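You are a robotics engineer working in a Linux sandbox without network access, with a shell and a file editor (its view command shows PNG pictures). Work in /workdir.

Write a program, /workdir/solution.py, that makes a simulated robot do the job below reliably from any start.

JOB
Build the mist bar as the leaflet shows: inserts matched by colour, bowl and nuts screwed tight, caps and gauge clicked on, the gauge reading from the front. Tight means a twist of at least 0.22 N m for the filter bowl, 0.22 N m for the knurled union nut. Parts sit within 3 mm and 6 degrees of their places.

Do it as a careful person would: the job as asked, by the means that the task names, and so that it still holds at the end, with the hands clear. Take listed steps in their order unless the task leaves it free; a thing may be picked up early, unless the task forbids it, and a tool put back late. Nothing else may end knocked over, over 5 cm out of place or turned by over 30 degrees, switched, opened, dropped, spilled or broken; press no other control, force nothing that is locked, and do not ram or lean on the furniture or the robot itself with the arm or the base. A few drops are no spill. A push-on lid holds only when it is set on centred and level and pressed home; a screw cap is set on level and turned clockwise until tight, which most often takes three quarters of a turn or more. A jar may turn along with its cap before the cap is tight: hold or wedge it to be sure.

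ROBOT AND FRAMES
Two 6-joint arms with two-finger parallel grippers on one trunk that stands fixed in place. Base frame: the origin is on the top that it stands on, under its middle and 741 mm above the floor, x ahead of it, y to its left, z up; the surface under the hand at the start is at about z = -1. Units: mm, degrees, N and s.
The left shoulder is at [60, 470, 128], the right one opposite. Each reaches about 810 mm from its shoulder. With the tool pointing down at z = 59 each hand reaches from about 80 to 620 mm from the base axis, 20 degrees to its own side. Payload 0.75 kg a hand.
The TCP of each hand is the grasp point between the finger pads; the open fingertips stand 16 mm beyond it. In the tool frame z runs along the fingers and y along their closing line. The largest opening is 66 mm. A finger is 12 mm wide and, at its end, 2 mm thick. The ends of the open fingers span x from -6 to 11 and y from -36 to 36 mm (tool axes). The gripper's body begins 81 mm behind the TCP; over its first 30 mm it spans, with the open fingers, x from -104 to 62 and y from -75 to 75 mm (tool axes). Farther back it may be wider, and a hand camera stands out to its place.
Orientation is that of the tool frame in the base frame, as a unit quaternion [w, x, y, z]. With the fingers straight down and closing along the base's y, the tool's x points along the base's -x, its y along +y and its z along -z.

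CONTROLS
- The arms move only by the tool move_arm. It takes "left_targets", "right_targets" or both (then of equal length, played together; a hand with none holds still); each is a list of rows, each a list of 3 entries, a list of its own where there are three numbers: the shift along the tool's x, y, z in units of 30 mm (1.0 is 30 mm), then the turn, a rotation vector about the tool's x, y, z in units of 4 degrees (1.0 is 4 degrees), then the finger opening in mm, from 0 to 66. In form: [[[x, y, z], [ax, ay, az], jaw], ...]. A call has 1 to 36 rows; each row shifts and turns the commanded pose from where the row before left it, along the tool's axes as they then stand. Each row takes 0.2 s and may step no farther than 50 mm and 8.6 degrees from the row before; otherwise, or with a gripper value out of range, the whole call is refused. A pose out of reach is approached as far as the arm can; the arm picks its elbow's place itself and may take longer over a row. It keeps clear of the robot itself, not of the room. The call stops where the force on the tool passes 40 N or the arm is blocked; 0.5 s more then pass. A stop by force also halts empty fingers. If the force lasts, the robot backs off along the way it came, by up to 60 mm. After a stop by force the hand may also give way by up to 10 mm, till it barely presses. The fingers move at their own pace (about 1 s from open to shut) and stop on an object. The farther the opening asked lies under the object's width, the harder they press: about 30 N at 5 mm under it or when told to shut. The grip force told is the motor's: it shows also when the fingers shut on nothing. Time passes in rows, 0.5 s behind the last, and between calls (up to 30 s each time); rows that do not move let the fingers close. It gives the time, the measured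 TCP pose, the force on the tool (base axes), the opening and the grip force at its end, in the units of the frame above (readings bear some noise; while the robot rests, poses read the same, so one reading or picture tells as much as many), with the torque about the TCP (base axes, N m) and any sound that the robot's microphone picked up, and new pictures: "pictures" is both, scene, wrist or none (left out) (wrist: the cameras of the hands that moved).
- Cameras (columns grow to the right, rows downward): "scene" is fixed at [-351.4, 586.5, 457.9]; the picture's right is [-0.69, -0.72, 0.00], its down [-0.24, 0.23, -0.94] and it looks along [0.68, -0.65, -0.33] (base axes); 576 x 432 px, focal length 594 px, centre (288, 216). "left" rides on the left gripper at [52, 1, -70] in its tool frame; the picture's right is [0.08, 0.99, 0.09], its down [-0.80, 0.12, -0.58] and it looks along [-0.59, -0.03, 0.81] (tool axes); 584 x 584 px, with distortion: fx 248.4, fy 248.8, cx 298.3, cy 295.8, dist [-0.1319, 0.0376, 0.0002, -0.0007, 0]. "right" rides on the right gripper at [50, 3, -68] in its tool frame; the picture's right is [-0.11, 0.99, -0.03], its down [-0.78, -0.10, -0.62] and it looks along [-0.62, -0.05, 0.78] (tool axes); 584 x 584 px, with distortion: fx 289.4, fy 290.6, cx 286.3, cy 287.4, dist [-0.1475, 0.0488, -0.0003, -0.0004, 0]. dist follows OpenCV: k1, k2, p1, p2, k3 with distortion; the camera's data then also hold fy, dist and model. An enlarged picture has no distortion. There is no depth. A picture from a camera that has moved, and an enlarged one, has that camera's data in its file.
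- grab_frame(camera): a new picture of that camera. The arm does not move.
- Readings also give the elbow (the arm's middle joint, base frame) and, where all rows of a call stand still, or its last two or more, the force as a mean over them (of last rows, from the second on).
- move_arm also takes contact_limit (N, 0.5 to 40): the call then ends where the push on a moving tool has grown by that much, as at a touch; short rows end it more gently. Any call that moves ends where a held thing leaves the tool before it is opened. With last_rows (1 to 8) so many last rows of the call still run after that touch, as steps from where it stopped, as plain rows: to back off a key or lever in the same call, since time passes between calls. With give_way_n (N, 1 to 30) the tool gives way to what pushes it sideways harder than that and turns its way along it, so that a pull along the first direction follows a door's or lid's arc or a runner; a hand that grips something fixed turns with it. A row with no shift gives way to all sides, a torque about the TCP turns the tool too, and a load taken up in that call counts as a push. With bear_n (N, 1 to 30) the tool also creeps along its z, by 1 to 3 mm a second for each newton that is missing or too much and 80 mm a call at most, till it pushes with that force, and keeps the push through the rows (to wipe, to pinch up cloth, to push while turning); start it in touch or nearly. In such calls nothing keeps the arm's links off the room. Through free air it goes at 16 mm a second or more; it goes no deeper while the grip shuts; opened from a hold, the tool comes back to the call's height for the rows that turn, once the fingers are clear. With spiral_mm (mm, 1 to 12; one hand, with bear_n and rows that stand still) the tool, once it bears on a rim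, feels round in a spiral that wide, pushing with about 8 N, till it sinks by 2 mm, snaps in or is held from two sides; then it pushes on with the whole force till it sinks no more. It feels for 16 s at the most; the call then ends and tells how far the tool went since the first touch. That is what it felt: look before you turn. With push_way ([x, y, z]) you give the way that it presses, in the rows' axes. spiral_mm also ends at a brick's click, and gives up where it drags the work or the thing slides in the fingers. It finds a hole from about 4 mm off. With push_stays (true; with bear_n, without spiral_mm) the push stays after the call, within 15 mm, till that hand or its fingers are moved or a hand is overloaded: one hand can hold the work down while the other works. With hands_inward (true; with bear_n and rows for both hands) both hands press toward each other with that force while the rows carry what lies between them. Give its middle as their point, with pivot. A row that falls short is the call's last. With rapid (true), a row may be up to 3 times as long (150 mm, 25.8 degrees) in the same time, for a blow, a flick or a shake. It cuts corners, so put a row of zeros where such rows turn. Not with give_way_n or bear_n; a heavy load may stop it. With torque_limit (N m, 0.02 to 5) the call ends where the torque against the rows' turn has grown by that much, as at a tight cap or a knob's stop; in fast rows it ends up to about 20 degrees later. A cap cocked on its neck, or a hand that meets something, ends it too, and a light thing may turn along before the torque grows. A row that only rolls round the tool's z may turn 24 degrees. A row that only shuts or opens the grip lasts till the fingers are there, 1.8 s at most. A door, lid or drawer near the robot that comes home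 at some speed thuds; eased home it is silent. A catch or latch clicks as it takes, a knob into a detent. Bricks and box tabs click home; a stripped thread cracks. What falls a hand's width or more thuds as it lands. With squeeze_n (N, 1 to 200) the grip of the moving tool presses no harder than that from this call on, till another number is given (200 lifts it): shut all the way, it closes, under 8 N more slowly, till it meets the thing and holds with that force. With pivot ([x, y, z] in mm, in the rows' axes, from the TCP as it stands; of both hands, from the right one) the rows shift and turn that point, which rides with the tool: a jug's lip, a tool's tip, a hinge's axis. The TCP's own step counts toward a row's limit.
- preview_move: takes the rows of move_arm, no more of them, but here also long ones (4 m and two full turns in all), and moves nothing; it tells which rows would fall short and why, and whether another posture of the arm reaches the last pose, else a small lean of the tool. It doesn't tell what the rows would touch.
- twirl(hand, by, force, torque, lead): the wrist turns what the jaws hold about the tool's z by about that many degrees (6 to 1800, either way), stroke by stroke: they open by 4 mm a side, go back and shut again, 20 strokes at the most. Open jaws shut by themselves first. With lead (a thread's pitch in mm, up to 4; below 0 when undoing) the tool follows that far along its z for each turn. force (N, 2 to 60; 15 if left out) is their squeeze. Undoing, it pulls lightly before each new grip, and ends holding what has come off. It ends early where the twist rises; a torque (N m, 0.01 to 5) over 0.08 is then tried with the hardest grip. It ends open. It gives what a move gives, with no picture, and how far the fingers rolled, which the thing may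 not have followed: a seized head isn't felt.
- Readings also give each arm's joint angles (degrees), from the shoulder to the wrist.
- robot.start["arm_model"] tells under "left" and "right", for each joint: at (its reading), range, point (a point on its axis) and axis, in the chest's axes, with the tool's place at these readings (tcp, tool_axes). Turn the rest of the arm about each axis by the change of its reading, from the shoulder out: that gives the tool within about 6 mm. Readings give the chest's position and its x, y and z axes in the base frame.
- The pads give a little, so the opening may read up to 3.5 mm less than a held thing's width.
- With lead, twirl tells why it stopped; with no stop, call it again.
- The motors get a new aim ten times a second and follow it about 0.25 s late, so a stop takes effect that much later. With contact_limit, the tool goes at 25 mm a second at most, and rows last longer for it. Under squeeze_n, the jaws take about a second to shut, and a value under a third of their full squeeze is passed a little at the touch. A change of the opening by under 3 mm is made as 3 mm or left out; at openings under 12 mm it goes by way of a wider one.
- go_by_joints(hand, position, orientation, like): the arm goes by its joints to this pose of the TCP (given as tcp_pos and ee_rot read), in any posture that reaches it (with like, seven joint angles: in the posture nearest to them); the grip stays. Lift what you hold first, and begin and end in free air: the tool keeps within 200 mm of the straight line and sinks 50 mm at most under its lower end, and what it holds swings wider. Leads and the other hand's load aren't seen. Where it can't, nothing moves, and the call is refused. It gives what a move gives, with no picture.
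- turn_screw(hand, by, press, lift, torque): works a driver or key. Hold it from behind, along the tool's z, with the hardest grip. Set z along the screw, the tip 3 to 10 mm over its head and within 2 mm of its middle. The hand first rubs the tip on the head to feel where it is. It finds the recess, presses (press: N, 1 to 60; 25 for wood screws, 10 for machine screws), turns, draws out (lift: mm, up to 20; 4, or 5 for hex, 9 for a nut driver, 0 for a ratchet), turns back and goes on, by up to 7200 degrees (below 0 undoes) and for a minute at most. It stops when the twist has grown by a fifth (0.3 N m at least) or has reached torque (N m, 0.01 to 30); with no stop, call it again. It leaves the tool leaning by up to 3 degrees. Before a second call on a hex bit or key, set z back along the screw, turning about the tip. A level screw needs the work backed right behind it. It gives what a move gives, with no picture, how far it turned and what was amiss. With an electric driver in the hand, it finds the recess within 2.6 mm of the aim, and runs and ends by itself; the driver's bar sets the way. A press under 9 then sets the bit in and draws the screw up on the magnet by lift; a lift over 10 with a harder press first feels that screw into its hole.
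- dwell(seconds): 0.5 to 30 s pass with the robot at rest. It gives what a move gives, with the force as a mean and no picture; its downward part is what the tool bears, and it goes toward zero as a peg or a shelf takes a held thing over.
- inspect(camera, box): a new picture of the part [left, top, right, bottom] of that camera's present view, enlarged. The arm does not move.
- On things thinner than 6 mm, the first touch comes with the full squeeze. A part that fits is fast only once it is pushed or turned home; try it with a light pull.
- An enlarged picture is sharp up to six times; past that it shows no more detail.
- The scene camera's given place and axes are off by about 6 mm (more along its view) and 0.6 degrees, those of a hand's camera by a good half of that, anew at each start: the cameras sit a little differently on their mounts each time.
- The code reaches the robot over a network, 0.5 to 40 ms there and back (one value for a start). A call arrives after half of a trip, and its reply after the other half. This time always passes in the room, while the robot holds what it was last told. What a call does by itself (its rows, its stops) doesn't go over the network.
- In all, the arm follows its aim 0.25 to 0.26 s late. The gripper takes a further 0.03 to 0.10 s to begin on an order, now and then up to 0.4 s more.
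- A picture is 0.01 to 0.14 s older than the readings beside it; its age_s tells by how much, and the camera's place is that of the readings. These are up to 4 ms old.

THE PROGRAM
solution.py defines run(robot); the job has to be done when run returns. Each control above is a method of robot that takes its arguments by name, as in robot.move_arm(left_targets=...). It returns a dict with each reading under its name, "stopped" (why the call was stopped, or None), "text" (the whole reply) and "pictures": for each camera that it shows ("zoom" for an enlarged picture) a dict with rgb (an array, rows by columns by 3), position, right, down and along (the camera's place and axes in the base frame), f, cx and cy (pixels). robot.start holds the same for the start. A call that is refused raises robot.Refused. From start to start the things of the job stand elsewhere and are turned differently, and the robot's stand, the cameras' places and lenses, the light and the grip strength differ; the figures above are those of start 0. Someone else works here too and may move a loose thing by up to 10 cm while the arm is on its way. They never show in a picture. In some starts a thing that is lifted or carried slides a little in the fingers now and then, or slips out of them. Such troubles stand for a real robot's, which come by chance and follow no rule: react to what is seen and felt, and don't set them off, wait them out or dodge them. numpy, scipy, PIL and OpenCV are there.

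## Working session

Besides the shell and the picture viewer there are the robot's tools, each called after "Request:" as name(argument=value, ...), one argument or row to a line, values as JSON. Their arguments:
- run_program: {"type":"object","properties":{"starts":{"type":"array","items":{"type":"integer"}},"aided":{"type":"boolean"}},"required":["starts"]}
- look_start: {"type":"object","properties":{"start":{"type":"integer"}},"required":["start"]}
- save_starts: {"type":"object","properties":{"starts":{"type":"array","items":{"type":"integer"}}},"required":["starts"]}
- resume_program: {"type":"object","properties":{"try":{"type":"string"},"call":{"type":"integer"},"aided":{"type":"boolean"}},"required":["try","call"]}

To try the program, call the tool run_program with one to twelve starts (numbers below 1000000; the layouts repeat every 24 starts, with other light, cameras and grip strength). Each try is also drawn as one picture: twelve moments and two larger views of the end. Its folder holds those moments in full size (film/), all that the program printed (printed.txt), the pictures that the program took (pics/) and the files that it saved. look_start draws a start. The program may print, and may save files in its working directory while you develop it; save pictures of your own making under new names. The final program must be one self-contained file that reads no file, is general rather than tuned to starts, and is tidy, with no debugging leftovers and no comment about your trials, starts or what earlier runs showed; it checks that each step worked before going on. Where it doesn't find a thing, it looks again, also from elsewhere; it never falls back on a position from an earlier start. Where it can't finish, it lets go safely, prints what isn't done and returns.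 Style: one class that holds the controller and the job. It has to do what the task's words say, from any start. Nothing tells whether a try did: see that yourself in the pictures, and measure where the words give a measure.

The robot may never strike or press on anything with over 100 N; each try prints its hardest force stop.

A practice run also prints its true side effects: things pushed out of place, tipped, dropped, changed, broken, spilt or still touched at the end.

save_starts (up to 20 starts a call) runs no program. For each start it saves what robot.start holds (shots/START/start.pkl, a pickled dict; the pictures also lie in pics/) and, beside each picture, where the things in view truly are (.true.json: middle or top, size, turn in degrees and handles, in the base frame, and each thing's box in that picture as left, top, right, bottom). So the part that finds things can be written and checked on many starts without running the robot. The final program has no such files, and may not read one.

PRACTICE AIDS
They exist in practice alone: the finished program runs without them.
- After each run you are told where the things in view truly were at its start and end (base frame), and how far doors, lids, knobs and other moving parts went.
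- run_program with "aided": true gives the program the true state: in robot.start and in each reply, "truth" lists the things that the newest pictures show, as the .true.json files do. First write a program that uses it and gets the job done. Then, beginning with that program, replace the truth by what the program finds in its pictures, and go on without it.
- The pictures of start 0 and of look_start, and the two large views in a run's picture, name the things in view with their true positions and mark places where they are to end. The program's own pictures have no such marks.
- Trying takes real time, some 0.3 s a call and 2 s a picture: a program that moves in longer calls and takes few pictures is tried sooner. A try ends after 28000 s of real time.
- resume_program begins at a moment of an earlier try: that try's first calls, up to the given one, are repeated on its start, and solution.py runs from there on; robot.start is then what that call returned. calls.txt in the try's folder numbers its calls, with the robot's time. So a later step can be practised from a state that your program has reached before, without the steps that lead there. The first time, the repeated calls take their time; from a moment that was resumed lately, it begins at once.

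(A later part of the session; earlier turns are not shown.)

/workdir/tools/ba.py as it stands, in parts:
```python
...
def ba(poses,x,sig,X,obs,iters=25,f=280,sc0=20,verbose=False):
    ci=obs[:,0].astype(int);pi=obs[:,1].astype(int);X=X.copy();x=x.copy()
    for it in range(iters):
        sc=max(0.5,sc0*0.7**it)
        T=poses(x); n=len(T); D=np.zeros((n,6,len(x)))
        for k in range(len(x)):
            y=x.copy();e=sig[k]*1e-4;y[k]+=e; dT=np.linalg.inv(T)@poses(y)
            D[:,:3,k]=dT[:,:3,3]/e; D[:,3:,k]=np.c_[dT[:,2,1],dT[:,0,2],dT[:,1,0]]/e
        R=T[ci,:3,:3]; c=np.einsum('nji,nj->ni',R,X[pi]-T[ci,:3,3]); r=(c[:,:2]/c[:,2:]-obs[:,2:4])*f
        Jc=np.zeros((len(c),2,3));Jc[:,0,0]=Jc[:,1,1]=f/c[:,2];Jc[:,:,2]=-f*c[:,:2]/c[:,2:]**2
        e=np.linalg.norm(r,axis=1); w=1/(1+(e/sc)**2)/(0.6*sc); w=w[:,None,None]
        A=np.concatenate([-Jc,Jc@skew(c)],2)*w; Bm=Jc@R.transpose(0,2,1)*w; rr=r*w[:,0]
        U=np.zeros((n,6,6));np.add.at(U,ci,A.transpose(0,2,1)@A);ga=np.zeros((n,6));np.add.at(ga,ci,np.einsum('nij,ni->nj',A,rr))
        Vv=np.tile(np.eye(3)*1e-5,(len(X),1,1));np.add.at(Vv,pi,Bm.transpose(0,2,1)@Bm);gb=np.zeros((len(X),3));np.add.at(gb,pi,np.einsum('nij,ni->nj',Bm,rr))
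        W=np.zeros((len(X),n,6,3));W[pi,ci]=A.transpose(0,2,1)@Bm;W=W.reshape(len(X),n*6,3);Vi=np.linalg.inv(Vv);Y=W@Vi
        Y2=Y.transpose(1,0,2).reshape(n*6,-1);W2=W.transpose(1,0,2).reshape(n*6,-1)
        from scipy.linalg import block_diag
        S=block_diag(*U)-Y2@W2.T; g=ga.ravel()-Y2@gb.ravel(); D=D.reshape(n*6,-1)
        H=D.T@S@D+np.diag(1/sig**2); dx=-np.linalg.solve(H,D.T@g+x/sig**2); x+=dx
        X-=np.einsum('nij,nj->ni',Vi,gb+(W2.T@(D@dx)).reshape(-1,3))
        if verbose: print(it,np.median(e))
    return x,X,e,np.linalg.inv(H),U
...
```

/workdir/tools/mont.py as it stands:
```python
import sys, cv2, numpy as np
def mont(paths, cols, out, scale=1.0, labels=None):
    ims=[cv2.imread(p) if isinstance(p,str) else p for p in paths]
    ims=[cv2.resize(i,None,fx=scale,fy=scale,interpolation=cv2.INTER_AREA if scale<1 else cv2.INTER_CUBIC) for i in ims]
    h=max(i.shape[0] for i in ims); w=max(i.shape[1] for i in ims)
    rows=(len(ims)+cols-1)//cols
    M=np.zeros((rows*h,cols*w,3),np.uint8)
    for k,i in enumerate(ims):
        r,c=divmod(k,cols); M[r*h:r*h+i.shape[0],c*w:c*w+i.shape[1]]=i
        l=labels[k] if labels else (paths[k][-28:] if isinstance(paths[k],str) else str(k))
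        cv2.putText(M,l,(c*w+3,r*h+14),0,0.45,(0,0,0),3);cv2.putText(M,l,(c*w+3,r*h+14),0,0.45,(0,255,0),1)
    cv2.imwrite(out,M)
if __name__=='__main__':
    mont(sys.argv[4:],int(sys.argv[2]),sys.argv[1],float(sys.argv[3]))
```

Request:
run_program(
  starts=[7],
  aided=true,
)

```text
start 7: the program ran to its end; ended at 169 s after 88 calls; force stops 0; side effects: none; picture: runs/008_start7/film.png
truly, at the start (base frame, mm): filter seal middle [232.0, 440.0, 23.0], turned -88.0 degrees; filter screen middle [123.0, 130.0, 28.0], turned 130.0 degrees; flow insert middle [62.0, -212.0, 23.0], turned -56.0 degrees; riser tube middle [387.0, -180.0, 33.0], turned 7.0 degrees; flow insert middle [119.0, -109.0, 23.0], turned -173.0 degrees; riser tube middle [319.0, -6.0, 33.0], turned -88.0 degrees; flow insert middle [90.0, -160.0, 23.0], turned -146.0 degrees; riser tube middle [178.0, -379.0, 33.0], turned 179.0 degrees; filter bowl middle [317.0, 418.0, 32.0], turned 92.0 degrees; pressure gauge middle [331.0, 281.0, 18.0], turned 14.0 degrees; knurled union nut middle [238.0, -158.0, 19.0], turned 111.0 degrees; mist cap middle [164.0, -147.0, 19.0], turned 2.0 degrees; knurled union nut middle [186.0, -207.0, 19.0], turned 158.0 degrees; mist cap middle [128.0, -189.0, 19.0], turned -56.0 degrees; knurled union nut middle [163.0, -276.0, 19.0], turned -99.0 degrees; mist cap middle [111.0, -251.0, 19.0], turned 80.0 degrees
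truly, at the end (base frame, mm): filter seal middle [232.0, 440.0, 23.0], turned -88.0 degrees; filter screen middle [123.0, 130.0, 28.0], turned 130.0 degrees; flow insert middle [62.0, -212.0, 23.0], turned -56.0 degrees; riser tube middle [387.0, -180.0, 33.0], turned 7.0 degrees; flow insert middle [119.0, -109.0, 23.0], turned -173.0 degrees; riser tube middle [319.0, -6.0, 33.0], turned -88.0 degrees; flow insert middle [90.0, -160.0, 23.0], turned -146.0 degrees; filter bowl middle [317.0, 418.0, 32.0], turned 92.0 degrees; pressure gauge middle [331.0, 281.0, 18.0], turned 14.0 degrees; knurled union nut middle [238.0, -158.0, 19.0], turned 111.0 degrees; mist cap middle [164.0, -147.0, 19.0], turned 2.0 degrees; knurled union nut middle [186.0, -207.0, 19.0], turned 158.0 degrees; mist cap middle [128.0, -189.0, 19.0], turned -56.0 degrees; knurled union nut middle [163.0, -276.0, 19.0], turned -99.0 degrees; mist cap middle [111.0, -251.0, 19.0], turned 80.0 degrees; outlet parts board middle [163.0, -200.0, 9.0], turned -119.0 degrees
```

```bash
cd /workdir; cut -c1-250 $(ls -d runs/* | tail -1)/out.txt
```

```text
from 1 3.9 [0. 0. 0. 0. 0. 0.] [ 0.05  1.29 -0.01 -0.06  0.69  0.22] [0.9, 1.1, -4.6]
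  zero 4.7 [0. 0. 0. 0. 0. 0.] [-0.02  1.28 -0.04 -0.06  0.54  0.13] [0.4, 2.6, -3.2]
  zero 5.4 [0. 0. 0. 0. 0. 0.] [-0.02  1.28 -0.04 -0.06  0.54  0.13] [1.1, 2.5, -3.7]
  zero 6.1 [0. 0. 0. 0. 0. 0.] [-0.02  1.28 -0.04 -0.06  0.54  0.13] [0.9, 1.3, -3.9]
  dwell 16.7 [0. 0. 0. 0. 0. 0.] [-0.02  1.25 -0.02 -0.06  0.5   0.13] [-0.8, 2.5, -4.0]
from -1 18.7 [0. 0. 0. 0. 0. 0.] [-0.37 -0.81  0.08 -0.43 -0.76 -0.31] [1.3, 0.1, 2.7]
  zero 19.4 [0. 0. 0. 0. 0. 0.] [-0.34 -0.77  0.16 -0.4  -0.74 -0.3 ] [0.0, 0.4, 2.4]
  zero 20.2 [0. 0. 0. 0. 0. 0.] [-0.34 -0.77  0.16 -0.4  -0.74 -0.3 ] [1.1, -0.2, 2.5]
  zero 20.9 [0. 0. 0. 0. 0. 0.] [-0.34 -0.77  0.16 -0.4  -0.74 -0.3 ] [0.5, 0.0, 1.9]
  dwell 31.4 [0. 0. 0. 0. 0. 0.] [-0.33 -0.77  0.16 -0.4  -0.74 -0.29] [0.6, 0.4, 1.9]
from 1 35.7 [0. 0. 0. 0. 0. 0.] [ 0.3   1.46 -0.06 -0.06  0.54  0.39] [0.2, 2.0, -3.1]
  zero 36.5 [0. 0. 0. 0. 0. 0.] [ 0.26  1.25 -0.02 -0.06  0.34 -0.  ] [2.6, 3.8, -1.7]
  zero 37.2 [0. 0. 0. 0. 0. 0.] [ 0.26  1.25 -0.02 -0.06  0.34 -0.  ] [3.2, 3.7, -1.5]
  zero 37.9 [0. 0. 0. 0. 0. 0.] [ 0.26  1.25 -0.02 -0.06  0.34 -0.  ] [1.9, 4.6, -2.2]
  dwell 48.5 [0. 0. 0. 0. 0. 0.] [ 0.26  1.25 -0.02 -0.09  0.32  0.  ] [1.6, 3.4, -1.2]
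from -1 52.9 [0. 0. 0. 0. 0. 0.] [-0.33 -0.9  -0.43 -0.23 -0.15 -0.52] [0.5, -0.8, 3.6]
  zero 53.6 [0. 0. 0. 0. 0. 0.] [-0.3  -0.79 -0.42 -0.21 -0.13 -0.51] [0.6, -0.2, 1.7]
  zero 54.4 [0. 0. 0. 0. 0. 0.] [-0.3  -0.79 -0.42 -0.21 -0.13 -0.51] [0.8, 0.5, 1.4]
  zero 55.1 [0. 0. 0. 0. 0. 0.] [-0.3  -0.79 -0.42 -0.21 -0.13 -0.51] [0.8, -0.2, 2.6]
  dwell 65.6 [0. 0. 0. 0. 0. 0.] [-0.3  -0.79 -0.42 -0.21 -0.13 -0.51] [0.7, -0.1, 2.7]
after random 78.1 [0. 0. 0. 0. 0. 0.] [ 0.39  1.3   0.17 -0.14  0.46  0.45] [0.0, 1.4, -3.2]
after random 90.6 [0. 0. 0. 0. 0. 0.] [ 0.02  1.15  0.32  0.13  0.36 -0.19] [0.4, 1.8, -3.8]
after random 102.9 [0. 0. 0. 0. 0. 0.] [-0.09  1.13  0.32  0.07  0.19 -0.33] [2.7, 2.9, -2.9]
after random 115.2 [0. 0. 0. 0. 0. 0.] [-0.06  1.3   0.29 -0.1   0.38 -0.25] [1.0, 2.2, -2.7]
after big 122.9 [0. 0. 0. 0. 0. 0.] [ 0.01  1.22  0.28  0.23  0.55 -0.2 ] [1.5, 0.9, -3.2]
after big 130.4 [0. 0. 0. 0. 0. 0.] [ 0.16  1.33  0.    0.15  0.53 -0.33] [0.9, 1.7, -4.4]
after big 138.0 [0. 0. 0. 0. 0. 0.] [ 0.15  1.19  0.21  0.09  0.4  -0.43] [0.2, 1.3, -3.6]
after big 145.7 [0. 0. 0. 0. 0. 0.] [ 0.21  1.26  0.07  0.02  0.64 -0.13] [0.4, 1.9, -3.8]
tiny rows 153.5 [0. 0. 0. 0. 0. 0.] [ 0.3   0.91 -0.11  0.    0.25  0.28] [7.1, 9.3, 0.8]
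[298.3, -148.8, 144.2]
tiny rows 161.2 [0. 0. 0. 0. 0. 0.] [ 0.62  0.41  0.53  0.   -0.03  1.07] [6.9, 8.7, 1.0]
[295.2, -149.2, 144.5]
tiny rows 168.9 [0. 0. 0. 0. 0. 0.] [ 1.21  0.13  0.97  0.01 -0.03  2.62] [5.3, 8.1, 0.8]
[290.6, -148.5, 144.2]
```

```bash
cd /workdir
ls runs/005_start21/pics/*.png; python3 tools/mont.py viz/a.png 3 0.9 $(ls runs/005_start21/pics/*.png | tail -3)
```

```text
runs/005_start21/pics/000_left.png
runs/005_start21/pics/000_right.png
runs/005_start21/pics/000_scene.png
runs/005_start21/pics/059_left.png
runs/005_start21/pics/060_zoom.png
runs/005_start21/pics/061_zoom.png
runs/005_start21/pics/062_right.png
runs/005_start21/pics/063_zoom.png
runs/005_start21/pics/064_zoom.png
```

View /workdir/viz/a.png

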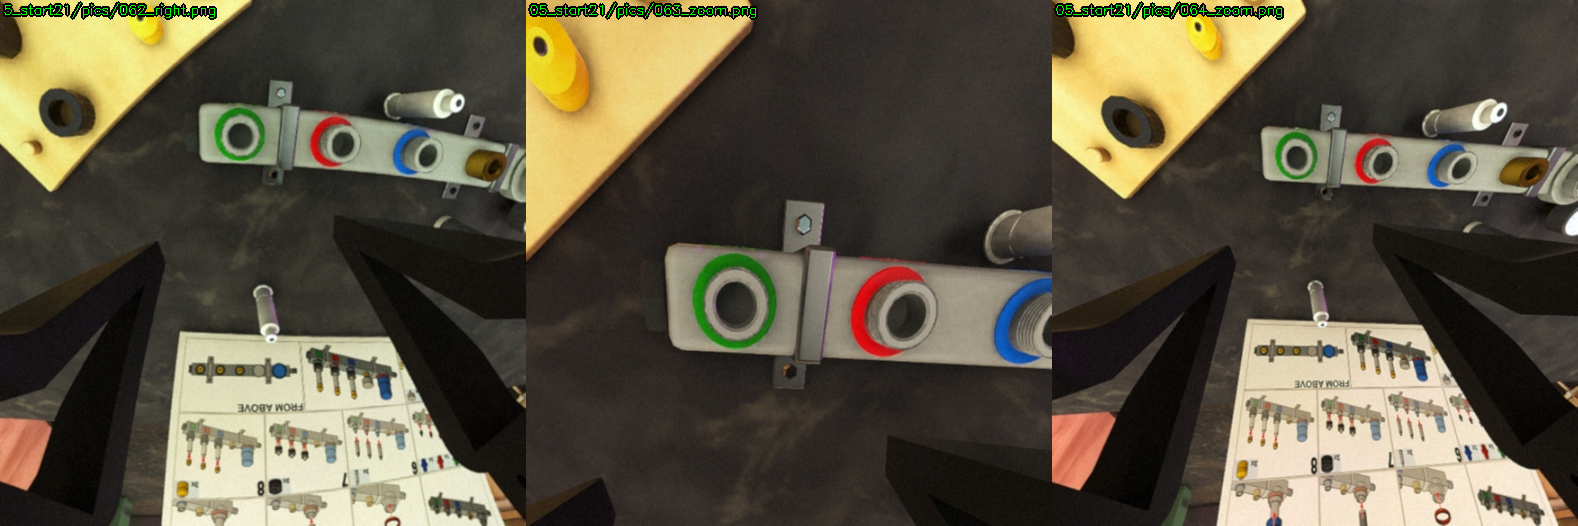

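Request:
save_starts(
  starts=[24,25,48,37,1013],
)

```text
shots/24: start.pkl, pics/000_scene.true.json, pics/000_right.true.json, pics/000_left.true.json
shots/25: start.pkl, pics/000_scene.true.json, pics/000_right.true.json, pics/000_left.true.json
shots/48: start.pkl, pics/000_scene.true.json, pics/000_right.true.json, pics/000_left.true.json
shots/37: start.pkl, pics/000_scene.true.json, pics/000_right.true.json, pics/000_left.true.json
shots/1013: start.pkl, pics/000_scene.true.json, pics/000_right.true.json, pics/000_left.true.json
```

```bash
cd /workdir; python3 - <<'E'
import json,pickle
for s in (0,24,48,1,25,13,37,5,1013):
    d=json.load(open(f'/workdir/shots/{s}/pics/000_scene.true.json'))
    print(s,[t['size'][2] for t in d['things']][1:4],' | '.join(f"{t['name'].split()[-1]} {[int(x) for x in t['centre']]}"+(f" T{t['tilt']} Y{t['yaw']}" if t['tilt'] else '') for t in sorted(d['things'],key=lambda t:t['name']) if t['name'].split()[-1] in('bowl','gauge','tube','screen')))
for s in range(24):
    d={t['name'].split()[-1]:t for t in json.load(open(f'/workdir/shots/{s}/pics/000_scene.true.json'))['things']}
    print(s,[round(x,3) for x in(d['tube']['size'][2]/70,d['bowl']['size'][2]/60,d['gauge']['size'][0]/40)],end='; ')
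E
```

```text
0 [60.0, 28.0, 70.0] bowl [295, 355, 33] T93 Y-109.0 | screen [427, 164, 29] | gauge [319, 146, 18] | tube [351, -60, 34] | tube [154, -38, 34] | tube [528, -279, 34]
24 [60.0, 28.0, 70.0] bowl [295, 355, 33] T93 Y-109.0 | screen [427, 164, 29] | gauge [319, 146, 18] | tube [351, -60, 34] | tube [154, -38, 34] | tube [528, -279, 34]
48 [28.0, 70.0, 28.0] bowl [295, 355, 33] T93 Y-109.0 | screen [427, 164, 29] | gauge [319, 146, 18] | tube [351, -60, 34] | tube [154, -38, 34] | tube [528, -280, 34]
1 [63.0, 29.0, 74.0] bowl [402, -404, 30] T93 Y23.0 | screen [627, -98, 26] | gauge [369, -162, 14] | tube [522, 219, 31] | tube [227, 130, 31] | tube [534, 172, 31]
25 [63.0, 29.0, 74.0] bowl [402, -404, 30] T93 Y23.0 | screen [627, -98, 26] | gauge [369, -162, 14] | tube [522, 219, 31] | tube [227, 130, 31] | tube [534, 172, 31]
13 [62.0, 29.0, 73.0] bowl [384, 463, 16] T93 Y75.0 | screen [163, 111, 4] T90 Y-96.0 | gauge [334, 240, 30] | tube [362, -220, 28] | tube [417, -174, 28] | tube [104, -305, 11] T92 Y159.0
37 [62.0, 29.0, 73.0] bowl [384, 463, 16] T93 Y75.0 | screen [163, 111, 4] T90 Y-96.0 | gauge [334, 240, 30] | tube [362, -220, 28] | tube [417, -174, 28] | tube [104, -305, 11] T92 Y159.0
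5 [64.0, 30.0, 74.0] bowl [336, 428, 27] T93 Y-2.0 | screen [149, 5, 23] | gauge [412, 381, 22] | tube [170, 117, 28] | tube [339, -40, 28] | tube [86, -224, 28]
1013 [64.0, 30.0, 74.0] bowl [336, 428, 27] T93 Y-2.0 | screen [149, 5, 23] | gauge [412, 381, 22] | tube [170, 117, 28] | tube [339, -40, 28] | tube [86, -224, 28]
0 [1.0, 1.0, 1.0]; 1 [1.057, 1.05, 1.05]; 2 [0.943, 0.95, 0.95]; 3 [1.029, 1.033, 1.025]; 4 [1.071, 1.067, 1.075]; 5 [1.057, 1.067, 1.075]; 6 [0.957, 0.967, 0.975]; 7 [0.986, 0.983, 0.975]; 8 [1.029, 1.017, 1.025]; 9 [1.029, 1.017, 1.025]; 10 [1.0, 1.0, 1.0]; 11 [1.014, 1.017, 1.025]; 12 [0.971, 0.983, 0.975]; 13 [1.043, 1.033, 1.05]; 14 [1.029, 1.033, 1.025]; 15 [1.014, 1.017, 1.0]; 16 [0.929, 0.933, 0.925]; 17 [1.071, 1.067, 1.075]; 18 [1.057, 1.05, 1.05]; 19 [1.043, 1.05, 1.05]; 20 [0.957, 0.95, 0.95]; 21 [1.0, 1.0, 1.0]; 22 [0.929, 0.933, 0.925]; 23 [1.071, 1.067, 1.075]; 
```

```bash
cd /workdir; mkdir -p src; cat > src/00_head.py <<'E'
"""Builds the mist bar of the leaflet with two soft arms and their hand cameras.

The arms first calibrate themselves from overlapping pictures of the bench. Every part is a
body of revolution: it is spotted by colour, located by fitting its outline to the pictures,
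measured again between the fingers, fitted, and checked in place before the next one is taken.
Lengths are in mm and angles in radians unless a name says otherwise.
"""
from itertools import combinations, product
from types import SimpleNamespace as Record

import cv2
import numpy as np
from scipy.linalg import block_diag
from scipy.ndimage import map_coordinates
from scipy.sparse import coo_matrix
from scipy.sparse.csgraph import connected_components
from scipy.spatial.transform import Rotation

cv2.setNumThreads(1)

DEG = np.pi / 180
UP = np.array([0.0, 0.0, 1.0])
HANDS = ("left", "right")

# The arms: link lengths, the bend built into the upper arm, and half of each joint's friction band.
UPPER_ARM, FOREARM, WRIST_TO_TCP, ELBOW_CRANK = 305.85, 300.0, 199.7, 11.227 * DEG
JOINTS = [0, 1, 3, 4, 5, 6]
JOINT_LOW = np.array([-170, -95, 24, -120, 14, -170]) * DEG
JOINT_HIGH = np.array([170, 67, 170, 120, 123, 170]) * DEG
FRICTION_BAND = np.array([0.15, 0.9, 0.25, 0.12, 0.2, 0.15]) * DEG
# Expected size of the calibration terms: joint offsets, sag, camera shift and camera turn.
CALIBRATION_SPREAD = np.r_[np.array([1, 1, 1, 2, 2, 2, .3, .3, .6, .6]) * DEG, [3.5] * 3, [0.3 * DEG] * 3]

# Views from above everything on the bench: bearing (toward the other arm), radius, and in degrees
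# the hand's roll, its lean outward and its lean sideways.
TRAVEL_HEIGHT = 300.0
SURVEY = [(-20, 330, 0, 0, 0), (5, 250, 120, 0, 0), (15, 470, -25, 18, 0), (30, 380, -110, 0, 15),
          (40, 300, 20, -10, -15), (48, 520, 0, 22, 0), (60, 440, 100, 5, 0), (70, 400, -50, 0, -12),
          (78, 470, 10, 12, 10), (95, 250, 40, 0, 0), (125, 260, -20, 8, 0)]
E
cat > src/10_math.py <<'E'


def unit(v):
    v = np.asarray(v, float)
    return v / (np.linalg.norm(v, axis=-1, keepdims=True) + 1e-12)


def turn(vector):
    """Rotation matrix of a rotation vector."""
    return cv2.Rodrigues(np.asarray(vector, float))[0]


def turn_of(matrix):
    """Rotation vector of a rotation matrix."""
    return Rotation.from_matrix(matrix[:3, :3]).as_rotvec()


def about_z(angle):
    c, s = np.cos(angle), np.sin(angle)
    return np.array([[c, -s, 0], [s, c, 0], [0, 0, 1]])


def about_y(angle):
    c, s = np.cos(angle), np.sin(angle)
    return np.array([[c, 0, s], [0, 1, 0], [-s, 0, c]])


def frame(rotation=np.eye(3), origin=(0, 0, 0)):
    pose = np.eye(4)
    pose[:3, :3], pose[:3, 3] = rotation, origin
    return pose


def inverse(pose):
    return frame(pose[:3, :3].T, -pose[:3, :3].T @ pose[:3, 3])


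def carried(pose, points):
    """Points given in a frame, expressed in that frame's parent."""
    return np.asarray(points, float) @ pose[:3, :3].T + pose[:3, 3]


def shifted(pose, shift):
    return frame(pose[:3, :3], pose[:3, 3] + shift)


def angle_between(a, b):
    return np.arccos(np.clip(np.dot(unit(a), unit(b)), -1, 1))


def wrapped(angle):
    return (angle + np.pi) % (2 * np.pi) - np.pi


def arm_chain(shoulder, q):
    """Tool pose, and a point on and the direction of each joint's axis."""
    waist = about_z(q[0])
    elbow = shoulder + waist @ about_y(q[1] + ELBOW_CRANK)[:, 2] * UPPER_ARM
    forearm = waist @ about_y(q[1] + q[2]) @ about_z(q[3])
    wrist = elbow + forearm[:, 2] * FOREARM
    tool = forearm @ about_y(q[4]) @ about_z(q[5])
    points = np.array([shoulder, shoulder, elbow, wrist, wrist, wrist])
    axes = np.array([UP, waist[:, 1], waist[:, 1], forearm[:, 2], forearm[:, 1], tool[:, 2]])
    return frame(tool, wrist + tool[:, 2] * WRIST_TO_TCP), points, axes


def arm_jacobian(shoulder, q, point):
    _, points, axes = arm_chain(shoulder, q)
    return np.vstack([np.cross(axes, point - points).T, axes.T])


def arm_joints(shoulder, pose):
    """Elbow-up joint angles for a tool pose; a pose out of reach gives a straight elbow."""
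    x, y, z = pose[:3, 3] - pose[:3, 2] * WRIST_TO_TCP - shoulder
    cosine = (x * x + y * y + z * z - UPPER_ARM ** 2 - FOREARM ** 2) / (2 * UPPER_ARM * FOREARM)
    bend = np.arccos(min(1.0, max(-1.0, cosine)))
    upper = np.arctan2(np.hypot(x, y), z) - np.arctan2(FOREARM * np.sin(bend), UPPER_ARM + FOREARM * np.cos(bend))
    waist = np.arctan2(y, x)
    wrist = (about_z(waist) @ about_y(upper + bend)).T @ pose[:3, :3]
    return np.array([waist, upper - ELBOW_CRANK, bend + ELBOW_CRANK, np.arctan2(wrist[1, 2], wrist[0, 2]),
                     np.arccos(min(1.0, max(-1.0, wrist[2, 2]))), np.arctan2(wrist[2, 1], -wrist[2, 0])])


def project(view, points):
    """Pixel places of points in a view."""
    local = (np.asarray(points, float) - view.pose[:3, 3]) @ view.pose[:3, :3]
    return local[..., :2] / np.maximum(local[..., 2:], 1.0) * view.focal + view.centre


def rays(view, pixels):
    """Unit directions of the rays through pixels."""
    flat = (np.asarray(pixels, float) - view.centre) / view.focal
    return unit(np.concatenate([flat, np.ones_like(flat[..., :1])], -1)) @ view.pose[:3, :3].T


def on_level(view, pixels, height):
    """Where the rays through pixels meet a level plane."""
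    ray = rays(view, pixels)
    return view.pose[:3, 3] + ray * (height - view.pose[2, 3]) / np.minimum(ray[..., 2:], -0.02)


def crossing(origins, directions):
    """The point nearest to several rays."""
    across = np.eye(3) - directions[:, :, None] * directions[:, None, :]
    return np.linalg.solve(across.sum(0) + 1e-9 * np.eye(3), np.einsum("nij,nj->i", across, origins))
E
cat > src/30_motion.py <<'E'


class MistBarBuilder:
    """The controller of the two arms and the job that it does."""

    def __init__(self, robot):
        self.robot = robot
        self.reading = robot.start
        self.arms = {hand: self.describe_arm(hand) for hand in HANDS}
        self.survey_views = []
        self.matches = {}
        self.landmarks = np.zeros((0, 3))
        self.table = 0.0
        self.scale = 1.0

    # ------------------------------------------------------------------ arms

    def describe_arm(self, hand):
        start = self.robot.start
        model, picture = start["arm_model"][hand], start["pictures"][hand]
        mirror = np.sign(model["axis"][0][2])
        shoulder = np.round(np.add(model["point"][1], start["chest position"]))
        arm = Record(name=hand, shoulder=shoulder, side=np.sign(shoulder[1]), lens=picture, jaw=66.0, load=None,
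                     signs=np.array([mirror, 1, 1, mirror, 1, mirror]), terms=np.zeros(len(CALIBRATION_SPREAD)))
        arm.aim = self.joints(arm)
        arm.slack = np.zeros(6)
        arm.mount = inverse(arm_chain(shoulder, arm.aim)[0]) @ self.picture_pose(picture)
        return arm

    def other(self, arm):
        return self.arms["left" if arm.name == "right" else "right"]

    def joints(self, arm):
        """The motors' angles, made finer than they are read with the help of the read tool pose."""
        q = np.array(self.reading[arm.name + "_joint angles"])[JOINTS] * DEG * arm.signs
        rotation = Rotation.from_quat(np.roll(self.reading[arm.name + "_ee_rot"], -1)).as_matrix()
        pose = arm_chain(arm.shoulder, q)[0]
        error = np.r_[self.reading[arm.name + "_tcp_pos"] - pose[:3, 3], turn_of(rotation @ pose[:3, :3].T)]
        weight = np.array([1 / 70] * 3 + [1] * 3)
        jacobian = arm_jacobian(arm.shoulder, q, pose[:3, 3]) * weight[:, None]
        return q + np.linalg.solve(jacobian.T @ jacobian + np.eye(6), jacobian.T @ (error * weight))

    @staticmethod
    def joint_error(arm, q):
        """How far the links stand from the motors' angles: fixed offsets and sag under their weight."""
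        pose, points, axes = arm_chain(arm.shoulder, q)
        reach = pose[:3, 3] - 110 * pose[:3, 2] - points[1:5]
        lever = (axes[1:5, 0] * reach[:, 1] - axes[1:5, 1] * reach[:, 0]) / 300
        return arm.terms[:6] + np.r_[0, arm.terms[6:10] * lever, 0]

    def tool_at(self, arm, q):
        """The true tool pose at these motor angles."""
        return arm_chain(arm.shoulder, q + self.joint_error(arm, q))[0]

    def tool(self, arm):
        return self.tool_at(arm, self.joints(arm))

    def camera_at(self, arm, q):
        return self.tool_at(arm, q) @ arm.mount @ frame(turn(arm.terms[13:]), arm.terms[10:13])

    def motors_for(self, arm, pose):
        """Motor angles that truly bring the tool to a pose."""
        q = arm_joints(arm.shoulder, pose)
        return q - self.joint_error(arm, q)

    @staticmethod
    def in_range(q, margin=0.0):
        return bool(np.all(q > JOINT_LOW + margin) and np.all(q < JOINT_HIGH - margin))

    def opening(self, arm):
        return self.reading[arm.name + "_opening"]

    def call(self, control, **arguments):
        reply = getattr(self.robot, control)(**arguments)
        if "clock" in reply:
            self.reading = reply
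        return reply

    def play(self, arm, aims, **options):
        """Send motor angles as rows. Returns why the move was stopped, or None."""
        before = self.joints(arm)
        for first in range(0, len(aims), 36):
            rows, last = [], arm_chain(arm.shoulder, arm.aim)[0]
            for q in aims[first:first + 36]:
                pose = arm_chain(arm.shoulder, q)[0]
                step, last, arm.aim = inverse(last) @ pose, pose, q
                rows.append([(step[:3, 3] / 30).round(6).tolist(), (turn_of(step) / (4 * DEG)).round(6).tolist(),
                             float(arm.jaw)])
            reply = self.call("move_arm", **{arm.name + "_targets": rows}, **options)
            if reply["stopped"]:
                self.forget_aim(arm)
                return reply["stopped"]
        self.note_slack(arm, before)
        return None

    def forget_aim(self, arm):
        """After a move that the robot ended or steered itself, its aim is about where it stands."""
        arm.aim, arm.slack = self.joints(arm), np.zeros(6)

    def note_slack(self, arm, before):
        """Keep track of the middle of each joint's friction band, as the aim's lead over the joint."""
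        q = self.joints(arm)
        lead = arm.aim - q
        arm.slack = np.clip(arm.slack, lead - FRICTION_BAND, lead + FRICTION_BAND)

    def paced(self, arm, corners, speed):
        """Motor angles, one set a row, along a path in joint space, eased in and out."""
        corners = np.array(corners)
        cost = [0.0]
        for a, b in zip(corners[:-1], corners[1:]):
            middle = (a + b) / 2
            rate = arm_jacobian(arm.shoulder, middle, arm_chain(arm.shoulder, middle)[0][:3, 3]) @ (b - a)
            cost.append(cost[-1] + max(np.linalg.norm(rate[:3]) / speed, np.linalg.norm(rate[3:]) / (7 * DEG),
                                       np.abs(b - a).max() / (10 * DEG), 1e-6))
        steps = np.r_[0.4, np.ones(max(0, int(np.ceil(cost[-1] - 1.3)))), 0.6, 0.3] if cost[-1] > 0.4 else np.ones(1)
        marks = np.cumsum(steps) / steps.sum() * cost[-1]
        return list(np.array([np.interp(marks, cost, column) for column in corners.T]).T)

    def swing(self, arm, goals, speed=40.0):
        """Move along straight lines in joint space through these motor angles."""
        corners = [arm.aim]
        for goal in goals:
            count = int(np.abs(goal - corners[-1]).max() / (3 * DEG)) + 2
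            corners += list(np.linspace(corners[-1], goal, count)[1:])
        return self.play(arm, self.paced(arm, corners, speed) + [goals[-1]])

    def set_jaw(self, arm, opening, **options):
        arm.jaw = float(np.clip(opening, 0, 66))
        return self.play(arm, [arm.aim] * 3, **options)

    @staticmethod
    def outlook(arm, bearing, radius, roll, lean, sway, height=TRAVEL_HEIGHT):
        """A tool pose over the bench, given as in SURVEY."""
        heading = about_z(-arm.side * bearing * DEG)
        rotation = heading @ about_y(np.pi - lean * DEG) @ turn([sway * DEG, 0, 0]) @ about_z(-arm.side * roll * DEG)
        return frame(rotation, np.r_[arm.shoulder[:2], height] + heading[:, 0] * radius)

    # ------------------------------------------------------------------ pictures

    @staticmethod
    def picture_pose(picture):
        axes = np.array([picture["right"], picture["down"], picture["along"]]).T
        return frame(Rotation.from_matrix(axes).as_matrix(), picture["position"])

    def snap(self, arm, points=None):
        """An enlarged picture of a hand's camera that holds these points, or of all ahead of the fingers."""
        lens = arm.lens
        size = np.array(lens["rgb"].shape[1::-1])
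        low, high = np.array([-0.85, -1.3]), np.array([0.85, 0.4])
        if points is not None:
            flat = project(Record(pose=self.camera_at(arm, self.joints(arm)), focal=1.0, centre=0.0), points)
            low, high = np.clip(flat.min(0), -1.6, 1.6), np.clip(flat.max(0), -1.6, 1.6)
        corners = np.array(list(product(*zip(low, high))))
        square = (corners ** 2).sum(1, keepdims=True)
        pixels = corners * (1 + lens["dist"][0] * square + lens["dist"][1] * square ** 2) * lens["f"]
        pixels += [lens["cx"], lens["cy"]]
        first = np.clip(pixels.min(0), 0, size - 60)
        box = np.r_[first, np.clip(pixels.max(0), first + 60, size)]
        picture = self.call("inspect", camera=arm.name, box=[int(v) for v in box])["pictures"]["zoom"]
        q = arm_joints(arm.shoulder, self.picture_pose(picture) @ inverse(arm.mount))
        return Record(arm=arm, q=q, pose=self.camera_at(arm, q), tool=self.tool_at(arm, q), jaw=self.opening(arm),
                      rgb=np.ascontiguousarray(picture["rgb"], np.uint8), focal=float(picture["f"]),
                      centre=np.array([picture["cx"], picture["cy"]]) - 0.5)
E
cat > src/40_calib.py <<'E'

    # ------------------------------------------------------------------ calibration

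    @staticmethod
    def find_features(view):
        grey = cv2.cvtColor(view.rgb, cv2.COLOR_RGB2GRAY)
        lit = cv2.erode((cv2.GaussianBlur(grey, (0, 0), 2) > 30).astype(np.uint8), np.ones((9, 9), np.uint8))
        keys, codes = cv2.SIFT_create(1200, contrastThreshold=0.012).detectAndCompute(grey, lit)
        view.spots = np.array([key.pt for key in keys]).reshape(-1, 2) - 0.25
        view.codes = np.sqrt(codes / codes.sum(1, keepdims=True)) if keys else np.zeros((0, 128), np.float32)

    @staticmethod
    def match_features(a, b):
        """Index pairs of features that look alike in two views and like no other."""
        if min(len(a.codes), len(b.codes)) < 10:
            return np.zeros((0, 2), int)
        likeness = a.codes @ b.codes.T
        own, best = np.arange(len(likeness)), likeness.argmax(1)
        top = likeness[own, best]
        mutual = likeness.max(0)[best] <= top
        likeness[own, best] = 0
        return np.c_[own, best][mutual & (1 - top < 0.6 * (1 - likeness.max(1)))]

    def link_features(self, tolerance):
        """Chain the matches that agree with the views' poses. Returns points and their sightings."""
        views = self.survey_views
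        first = np.cumsum([0] + [len(view.spots) for view in views])
        ray = np.vstack([rays(view, view.spots) for view in views])
        flat = np.vstack([(view.spots - view.centre) / view.focal for view in views])
        eye = np.array([view.pose[:3, 3] for view in views])
        links = []
        for (i, j), pairs in self.matches.items():
            pairs = pairs + first[[i, j]]
            normal = unit(np.cross(eye[j] - eye[i], ray[pairs[:, 0]]))
            pairs = pairs[np.abs((normal * ray[pairs[:, 1]]).sum(1)) < tolerance]
            pairs = pairs[np.linalg.norm(flat[pairs[:, 0]] - flat[pairs[:, 1]], axis=1) > 0.02]
            if tolerance > DEG:
                if len(pairs) < 12:
                    continue
                good = cv2.findEssentialMat(flat[pairs[:, 0]], flat[pairs[:, 1]], np.eye(3), cv2.RANSAC,
                                            0.99, 0.004, 100)[1]
                pairs = pairs[good.ravel() > 0] if good is not None and good.sum() >= 12 else pairs[:0]
            links.append(pairs)
        links = np.vstack(links)
        label = connected_components(coo_matrix((np.ones(len(links)), links.T), (len(ray), len(ray))), False)[1]
        owner = np.repeat(np.arange(len(views)), np.diff(first))
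        linked = np.unique(links)
        linked = linked[np.argsort(label[linked], kind="stable")]
        points, sightings = [], []
        for track in np.split(linked, np.flatnonzero(np.diff(label[linked])) + 1):
            if len(set(owner[track])) < len(track) or (ray[track] @ ray[track].T).min() > np.cos(9 * DEG):
                continue
            point = crossing(eye[owner[track]], ray[track])
            agree = (unit(point - eye[owner[track]]) * ray[track]).sum(1).min() > np.cos(1.5 * tolerance)
            if agree and np.linalg.norm(point) < 1500:
                sightings += [(owner[k], len(points), *flat[k]) for k in track]
                points.append(point)
        return np.array(points), np.array(sightings)

    def set_terms(self, terms):
        """Take these calibration terms for both arms and give the survey's camera poses under them."""
        for arm, own in zip(self.arms.values(), terms.reshape(2, -1)):
            arm.terms = own.copy()
        for view in self.survey_views:
            view.pose, view.tool = self.camera_at(view.arm, view.q), self.tool_at(view.arm, view.q)
        return np.array([view.pose for view in self.survey_views])

    def adjust_bundle(self, points, sightings, blur):
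        """Least squares over the calibration terms and the points; blur is the first tolerance in pixels."""
        seen_by, seen = sightings[:, :2].astype(int).T
        spread = np.tile(CALIBRATION_SPREAD, 2)
        terms = np.concatenate([arm.terms for arm in self.arms.values()])
        count, focal = len(self.survey_views), 330.0
        for step in range(14):
            if step % 5 == 0:
                back = np.linalg.inv(self.set_terms(terms))
                nudges = np.array([back @ self.set_terms(terms + nudge) for nudge in np.diag(spread) * 1e-4])
                effect = nudges[:, :, [0, 1, 2, 2, 0, 1], [3, 3, 3, 1, 2, 0]].reshape(len(terms), -1).T / spread * 1e4
            poses = self.set_terms(terms)[seen_by]
            local = np.einsum("nji,nj->ni", poses[:, :3, :3], points[seen] - poses[:, :3, 3])
            depth = np.maximum(local[:, 2:], 20)
            miss = (local[:, :2] / depth - sightings[:, 2:]) * focal
            error = np.linalg.norm(miss, axis=1)
            tolerance = max(0.7, blur * 0.6 ** step)
            weight = 1 / np.hypot(tolerance, error) / np.hypot(1, error / (3 * tolerance))
            slope = np.concatenate([np.tile(np.eye(2), (len(local), 1, 1)), -(local[:, :2] / depth)[..., None]], 2)
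            slope *= (focal * weight / depth[:, 0])[:, None, None]
            by_pose = np.concatenate([-slope, np.cross(slope, local[:, None])], 2)
            by_point = slope @ poses[:, :3, :3].transpose(0, 2, 1)
            miss *= weight[:, None]
            pose_block, pose_pull = np.zeros((count, 6, 6)), np.zeros((count, 6))
            point_block, point_pull = np.tile(1e-4 * np.eye(3), (len(points), 1, 1)), np.zeros((len(points), 3))
            np.add.at(pose_block, seen_by, by_pose.transpose(0, 2, 1) @ by_pose)
            np.add.at(pose_pull, seen_by, np.einsum("nij,ni->nj", by_pose, miss))
            np.add.at(point_block, seen, by_point.transpose(0, 2, 1) @ by_point)
            np.add.at(point_pull, seen, np.einsum("nij,ni->nj", by_point, miss))
            mixed = np.zeros((len(points), 3, count, 6))
            mixed[seen, :, seen_by] = by_point.transpose(0, 2, 1) @ by_pose
            mixed = (mixed.reshape(-1, 6 * count) @ effect).reshape(len(points), 3, -1)
            ease = np.linalg.inv(point_block)
            eased = (ease @ mixed).reshape(-1, len(terms))
            normal = effect.T @ block_diag(*pose_block) @ effect - mixed.reshape(eased.shape).T @ eased
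            pull = effect.T @ pose_pull.ravel() - eased.T @ point_pull.ravel()
            change = -np.linalg.solve(normal + np.diag(25 / spread ** 2), pull + 25 * terms / spread ** 2)
            terms = terms + change
            points = points - np.einsum("nij,nj->ni", ease, point_pull + mixed @ change)
        self.set_terms(terms)
        self.landmarks = points[np.bincount(seen, error < 1.2, len(points)) >= 3]
        return float(np.median(error))

    def calibrate(self):
        """Find the joints' offsets and the cameras' true mounts from the survey's pictures."""
        views = self.survey_views
        rough = not self.matches
        for view in views:
            if not hasattr(view, "codes"):
                self.find_features(view)
        middles = [on_level(view, np.array(view.rgb.shape[1::-1]) / 2, self.table) for view in views]
        for i, j in combinations(range(len(views)), 2):
            if (i, j) not in self.matches and np.linalg.norm(middles[i] - middles[j]) < 480:
                self.matches[i, j] = self.match_features(views[i], views[j])
        if rough:
            self.adjust_bundle(*self.link_features(10 * DEG), 30.0)
        return self.adjust_bundle(*self.link_features(0.6 * DEG), 3.0)
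E
cat > build.sh <<'E'
#!/bin/sh
cd /workdir; cat src/[0-9]*.py > mist.py
E
chmod +x build.sh; ./build.sh
cat > dev.py <<'E'
"""development wrapper: logging, state saving, offline replay"""
import os
os.environ['OPENBLAS_NUM_THREADS']='1'; os.environ['OMP_NUM_THREADS']='1'
import pickle, time, glob, json, sys
from mist import *
np.set_printoptions(precision=2,suppress=True,linewidth=200)
_out=[None]
def P(*a):
    if _out[0] is None: _out[0]=open('out.txt','w')
    print(*a,file=_out[0]); _out[0].flush()
class Logged:
    def __init__(s,robot):
        s._r=robot; s.start=robot.start; s.Refused=robot.Refused; s.f=open('log.pkl','wb'); s.n=0; s.rec('start',{},robot.start)
    def rec(s,name,kw,r):
        d={k:v for k,v in r.items() if k!='pictures'}
        d['pictures']={c:{k:v for k,v in p.items() if k!='rgb'} for c,p in r.get('pictures',{}).items()}
        pickle.dump((s.n,name,kw,d),s.f); s.f.flush()
    def __getattr__(s,name):
        def f(**kw):
            s.n+=1
            try: r=getattr(s._r,name)(**kw)
            except s.Refused as e:
                s.rec(name,kw,{'refused':str(e)}); raise
            s.rec(name,kw,r); return r
        return f
def readlog(run):
    L=[];f=open(run+'/log.pkl','rb')
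    while True:
        try: L.append(pickle.load(f))
        except Exception: break
    cnt={}
    for n,name,kw,r in L:
        for c,p in r.get('pictures',{}).items():
            if c not in cnt: cnt[c]=iter(sorted(glob.glob(f'{run}/pics/*_{c}.png'),key=lambda x:int(os.path.basename(x).split('_')[0])))
            p['file']=next(cnt[c],None)
    return L
class Diverged(BaseException): pass
class Replay:
    class Refused(Exception): pass
    def __init__(s,run,strict=False):
        s.L=readlog(run); s.n=0; s.start=s.load(s.L[0][3]); s.strict=strict
    def load(s,r):
        r=dict(r); r['pictures']={c:dict(p,rgb=cv2.imread(p['file'])[:,:,::-1]) for c,p in r['pictures'].items()}; return r
    def __getattr__(s,name):
        def f(**kw):
            s.n+=1
            if s.n>=len(s.L) or s.L[s.n][1]!=name: raise Diverged(s.n)
            if 'refused' in s.L[s.n][3]: raise s.Refused(s.L[s.n][3]['refused'])
            return s.load(s.L[s.n][3])
        return f
def truth(start):
    T={}
    for c in('scene','left','right'):
        for t in json.load(open(f'/workdir/shots/{start%24}/pics/000_{c}.true.json'))['things']: T[t['name'],tuple(t['centre'])]=t
    return list(T.values())
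def save_state(b,path,views=False):
    d={k:v for k,v in b.__dict__.items() if k not in('robot','reading') and not callable(v)}
    if not views: d['survey_views']=[]; d['matches']={}
    pickle.dump(d,open(path,'wb'))
def load_state(b,path): b.__dict__.update(pickle.load(open(path,'rb')))
def extra(r): return {k:v for k,v in r.items() if not k.startswith(('left_','right_','chest','left joints','right joints')) and k not in('text','pictures','truth','clock') and v is not None}
E
cat > solution.py <<'E'
import sys; sys.path.insert(0,'/workdir')
from dev import *
def run(robot):
    t=time.time(); b=MistBarBuilder(Logged(robot))
    for arm in b.arms.values():
        T=b.tool(arm); r=T[:2,3]-arm.shoulder[:2]
        b.swing(arm,[b.motors_for(arm,b.outlook(arm,-arm.side*np.arctan2(r[1],r[0])/DEG,min(np.linalg.norm(r),430),abs(arm.aim[5])/DEG,8,0)),b.motors_for(arm,b.outlook(arm,0,260,0,0,0))])
    for arm in b.arms.values():
        arm.jaw=0
        for s in SURVEY:
            q=b.motors_for(arm,b.outlook(arm,*s)); st=b.swing(arm,[q]); P(s,b.in_range(q),q/DEG,(b.joints(arm)-q)/DEG,extra(b.reading))
            b.survey_views.append(b.snap(arm))
        b.swing(arm,[b.motors_for(arm,b.outlook(arm,0,260,0,0,0))])
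    P(time.time()-t)
E
python3 - <<'E'
import sys; sys.path.insert(0,'/workdir')
from dev import *
class R: start=pickle.load(open('/workdir/shots/0/start.pkl','rb'))
b=MistBarBuilder(R)
for arm in b.arms.values():
    print(arm.aim/DEG, b.motors_for(arm,b.tool(arm))/DEG)
for s in SURVEY: q=b.motors_for(arm,b.outlook(arm,*s)); print(b.in_range(q),q/DEG)
E
```

```text
[-62.56  33.56  38.1   -0.04 109.21 -62.54] [-62.56  33.56  38.1   -0.04 109.21 -62.54]
[ 37.69  -3.98  81.95  -0.1  102.66  37.58] [ 37.69  -3.98  81.95  -0.1  102.66  37.58]
True [-20.    -4.12  80.98  -0.   103.14   0.  ]
True [  5.   -19.12  95.88  -0.   103.25 120.  ]
True [ 15.    11.72  62.76   0.    87.52 -25.  ]
True [  37.75    6.4    69.44  -15.45  105.67 -106.25]
True [ 31.19  -3.07  81.69  14.46 112.9   16.81]
True [48.   20.63 50.43  0.   86.94  0.  ]
True [ 60.    15.86  54.94   0.   104.2  100.  ]
True [ 64.07  10.66  63.17  12.49 107.04 -52.34]
True [ 82.62  17.33  54.07 -11.02  97.31  13.18]
True [ 95.   -19.12  95.88  -0.   103.25  40.  ]
True [125.   -22.46  99.01   0.    95.45 -20.  ]
```

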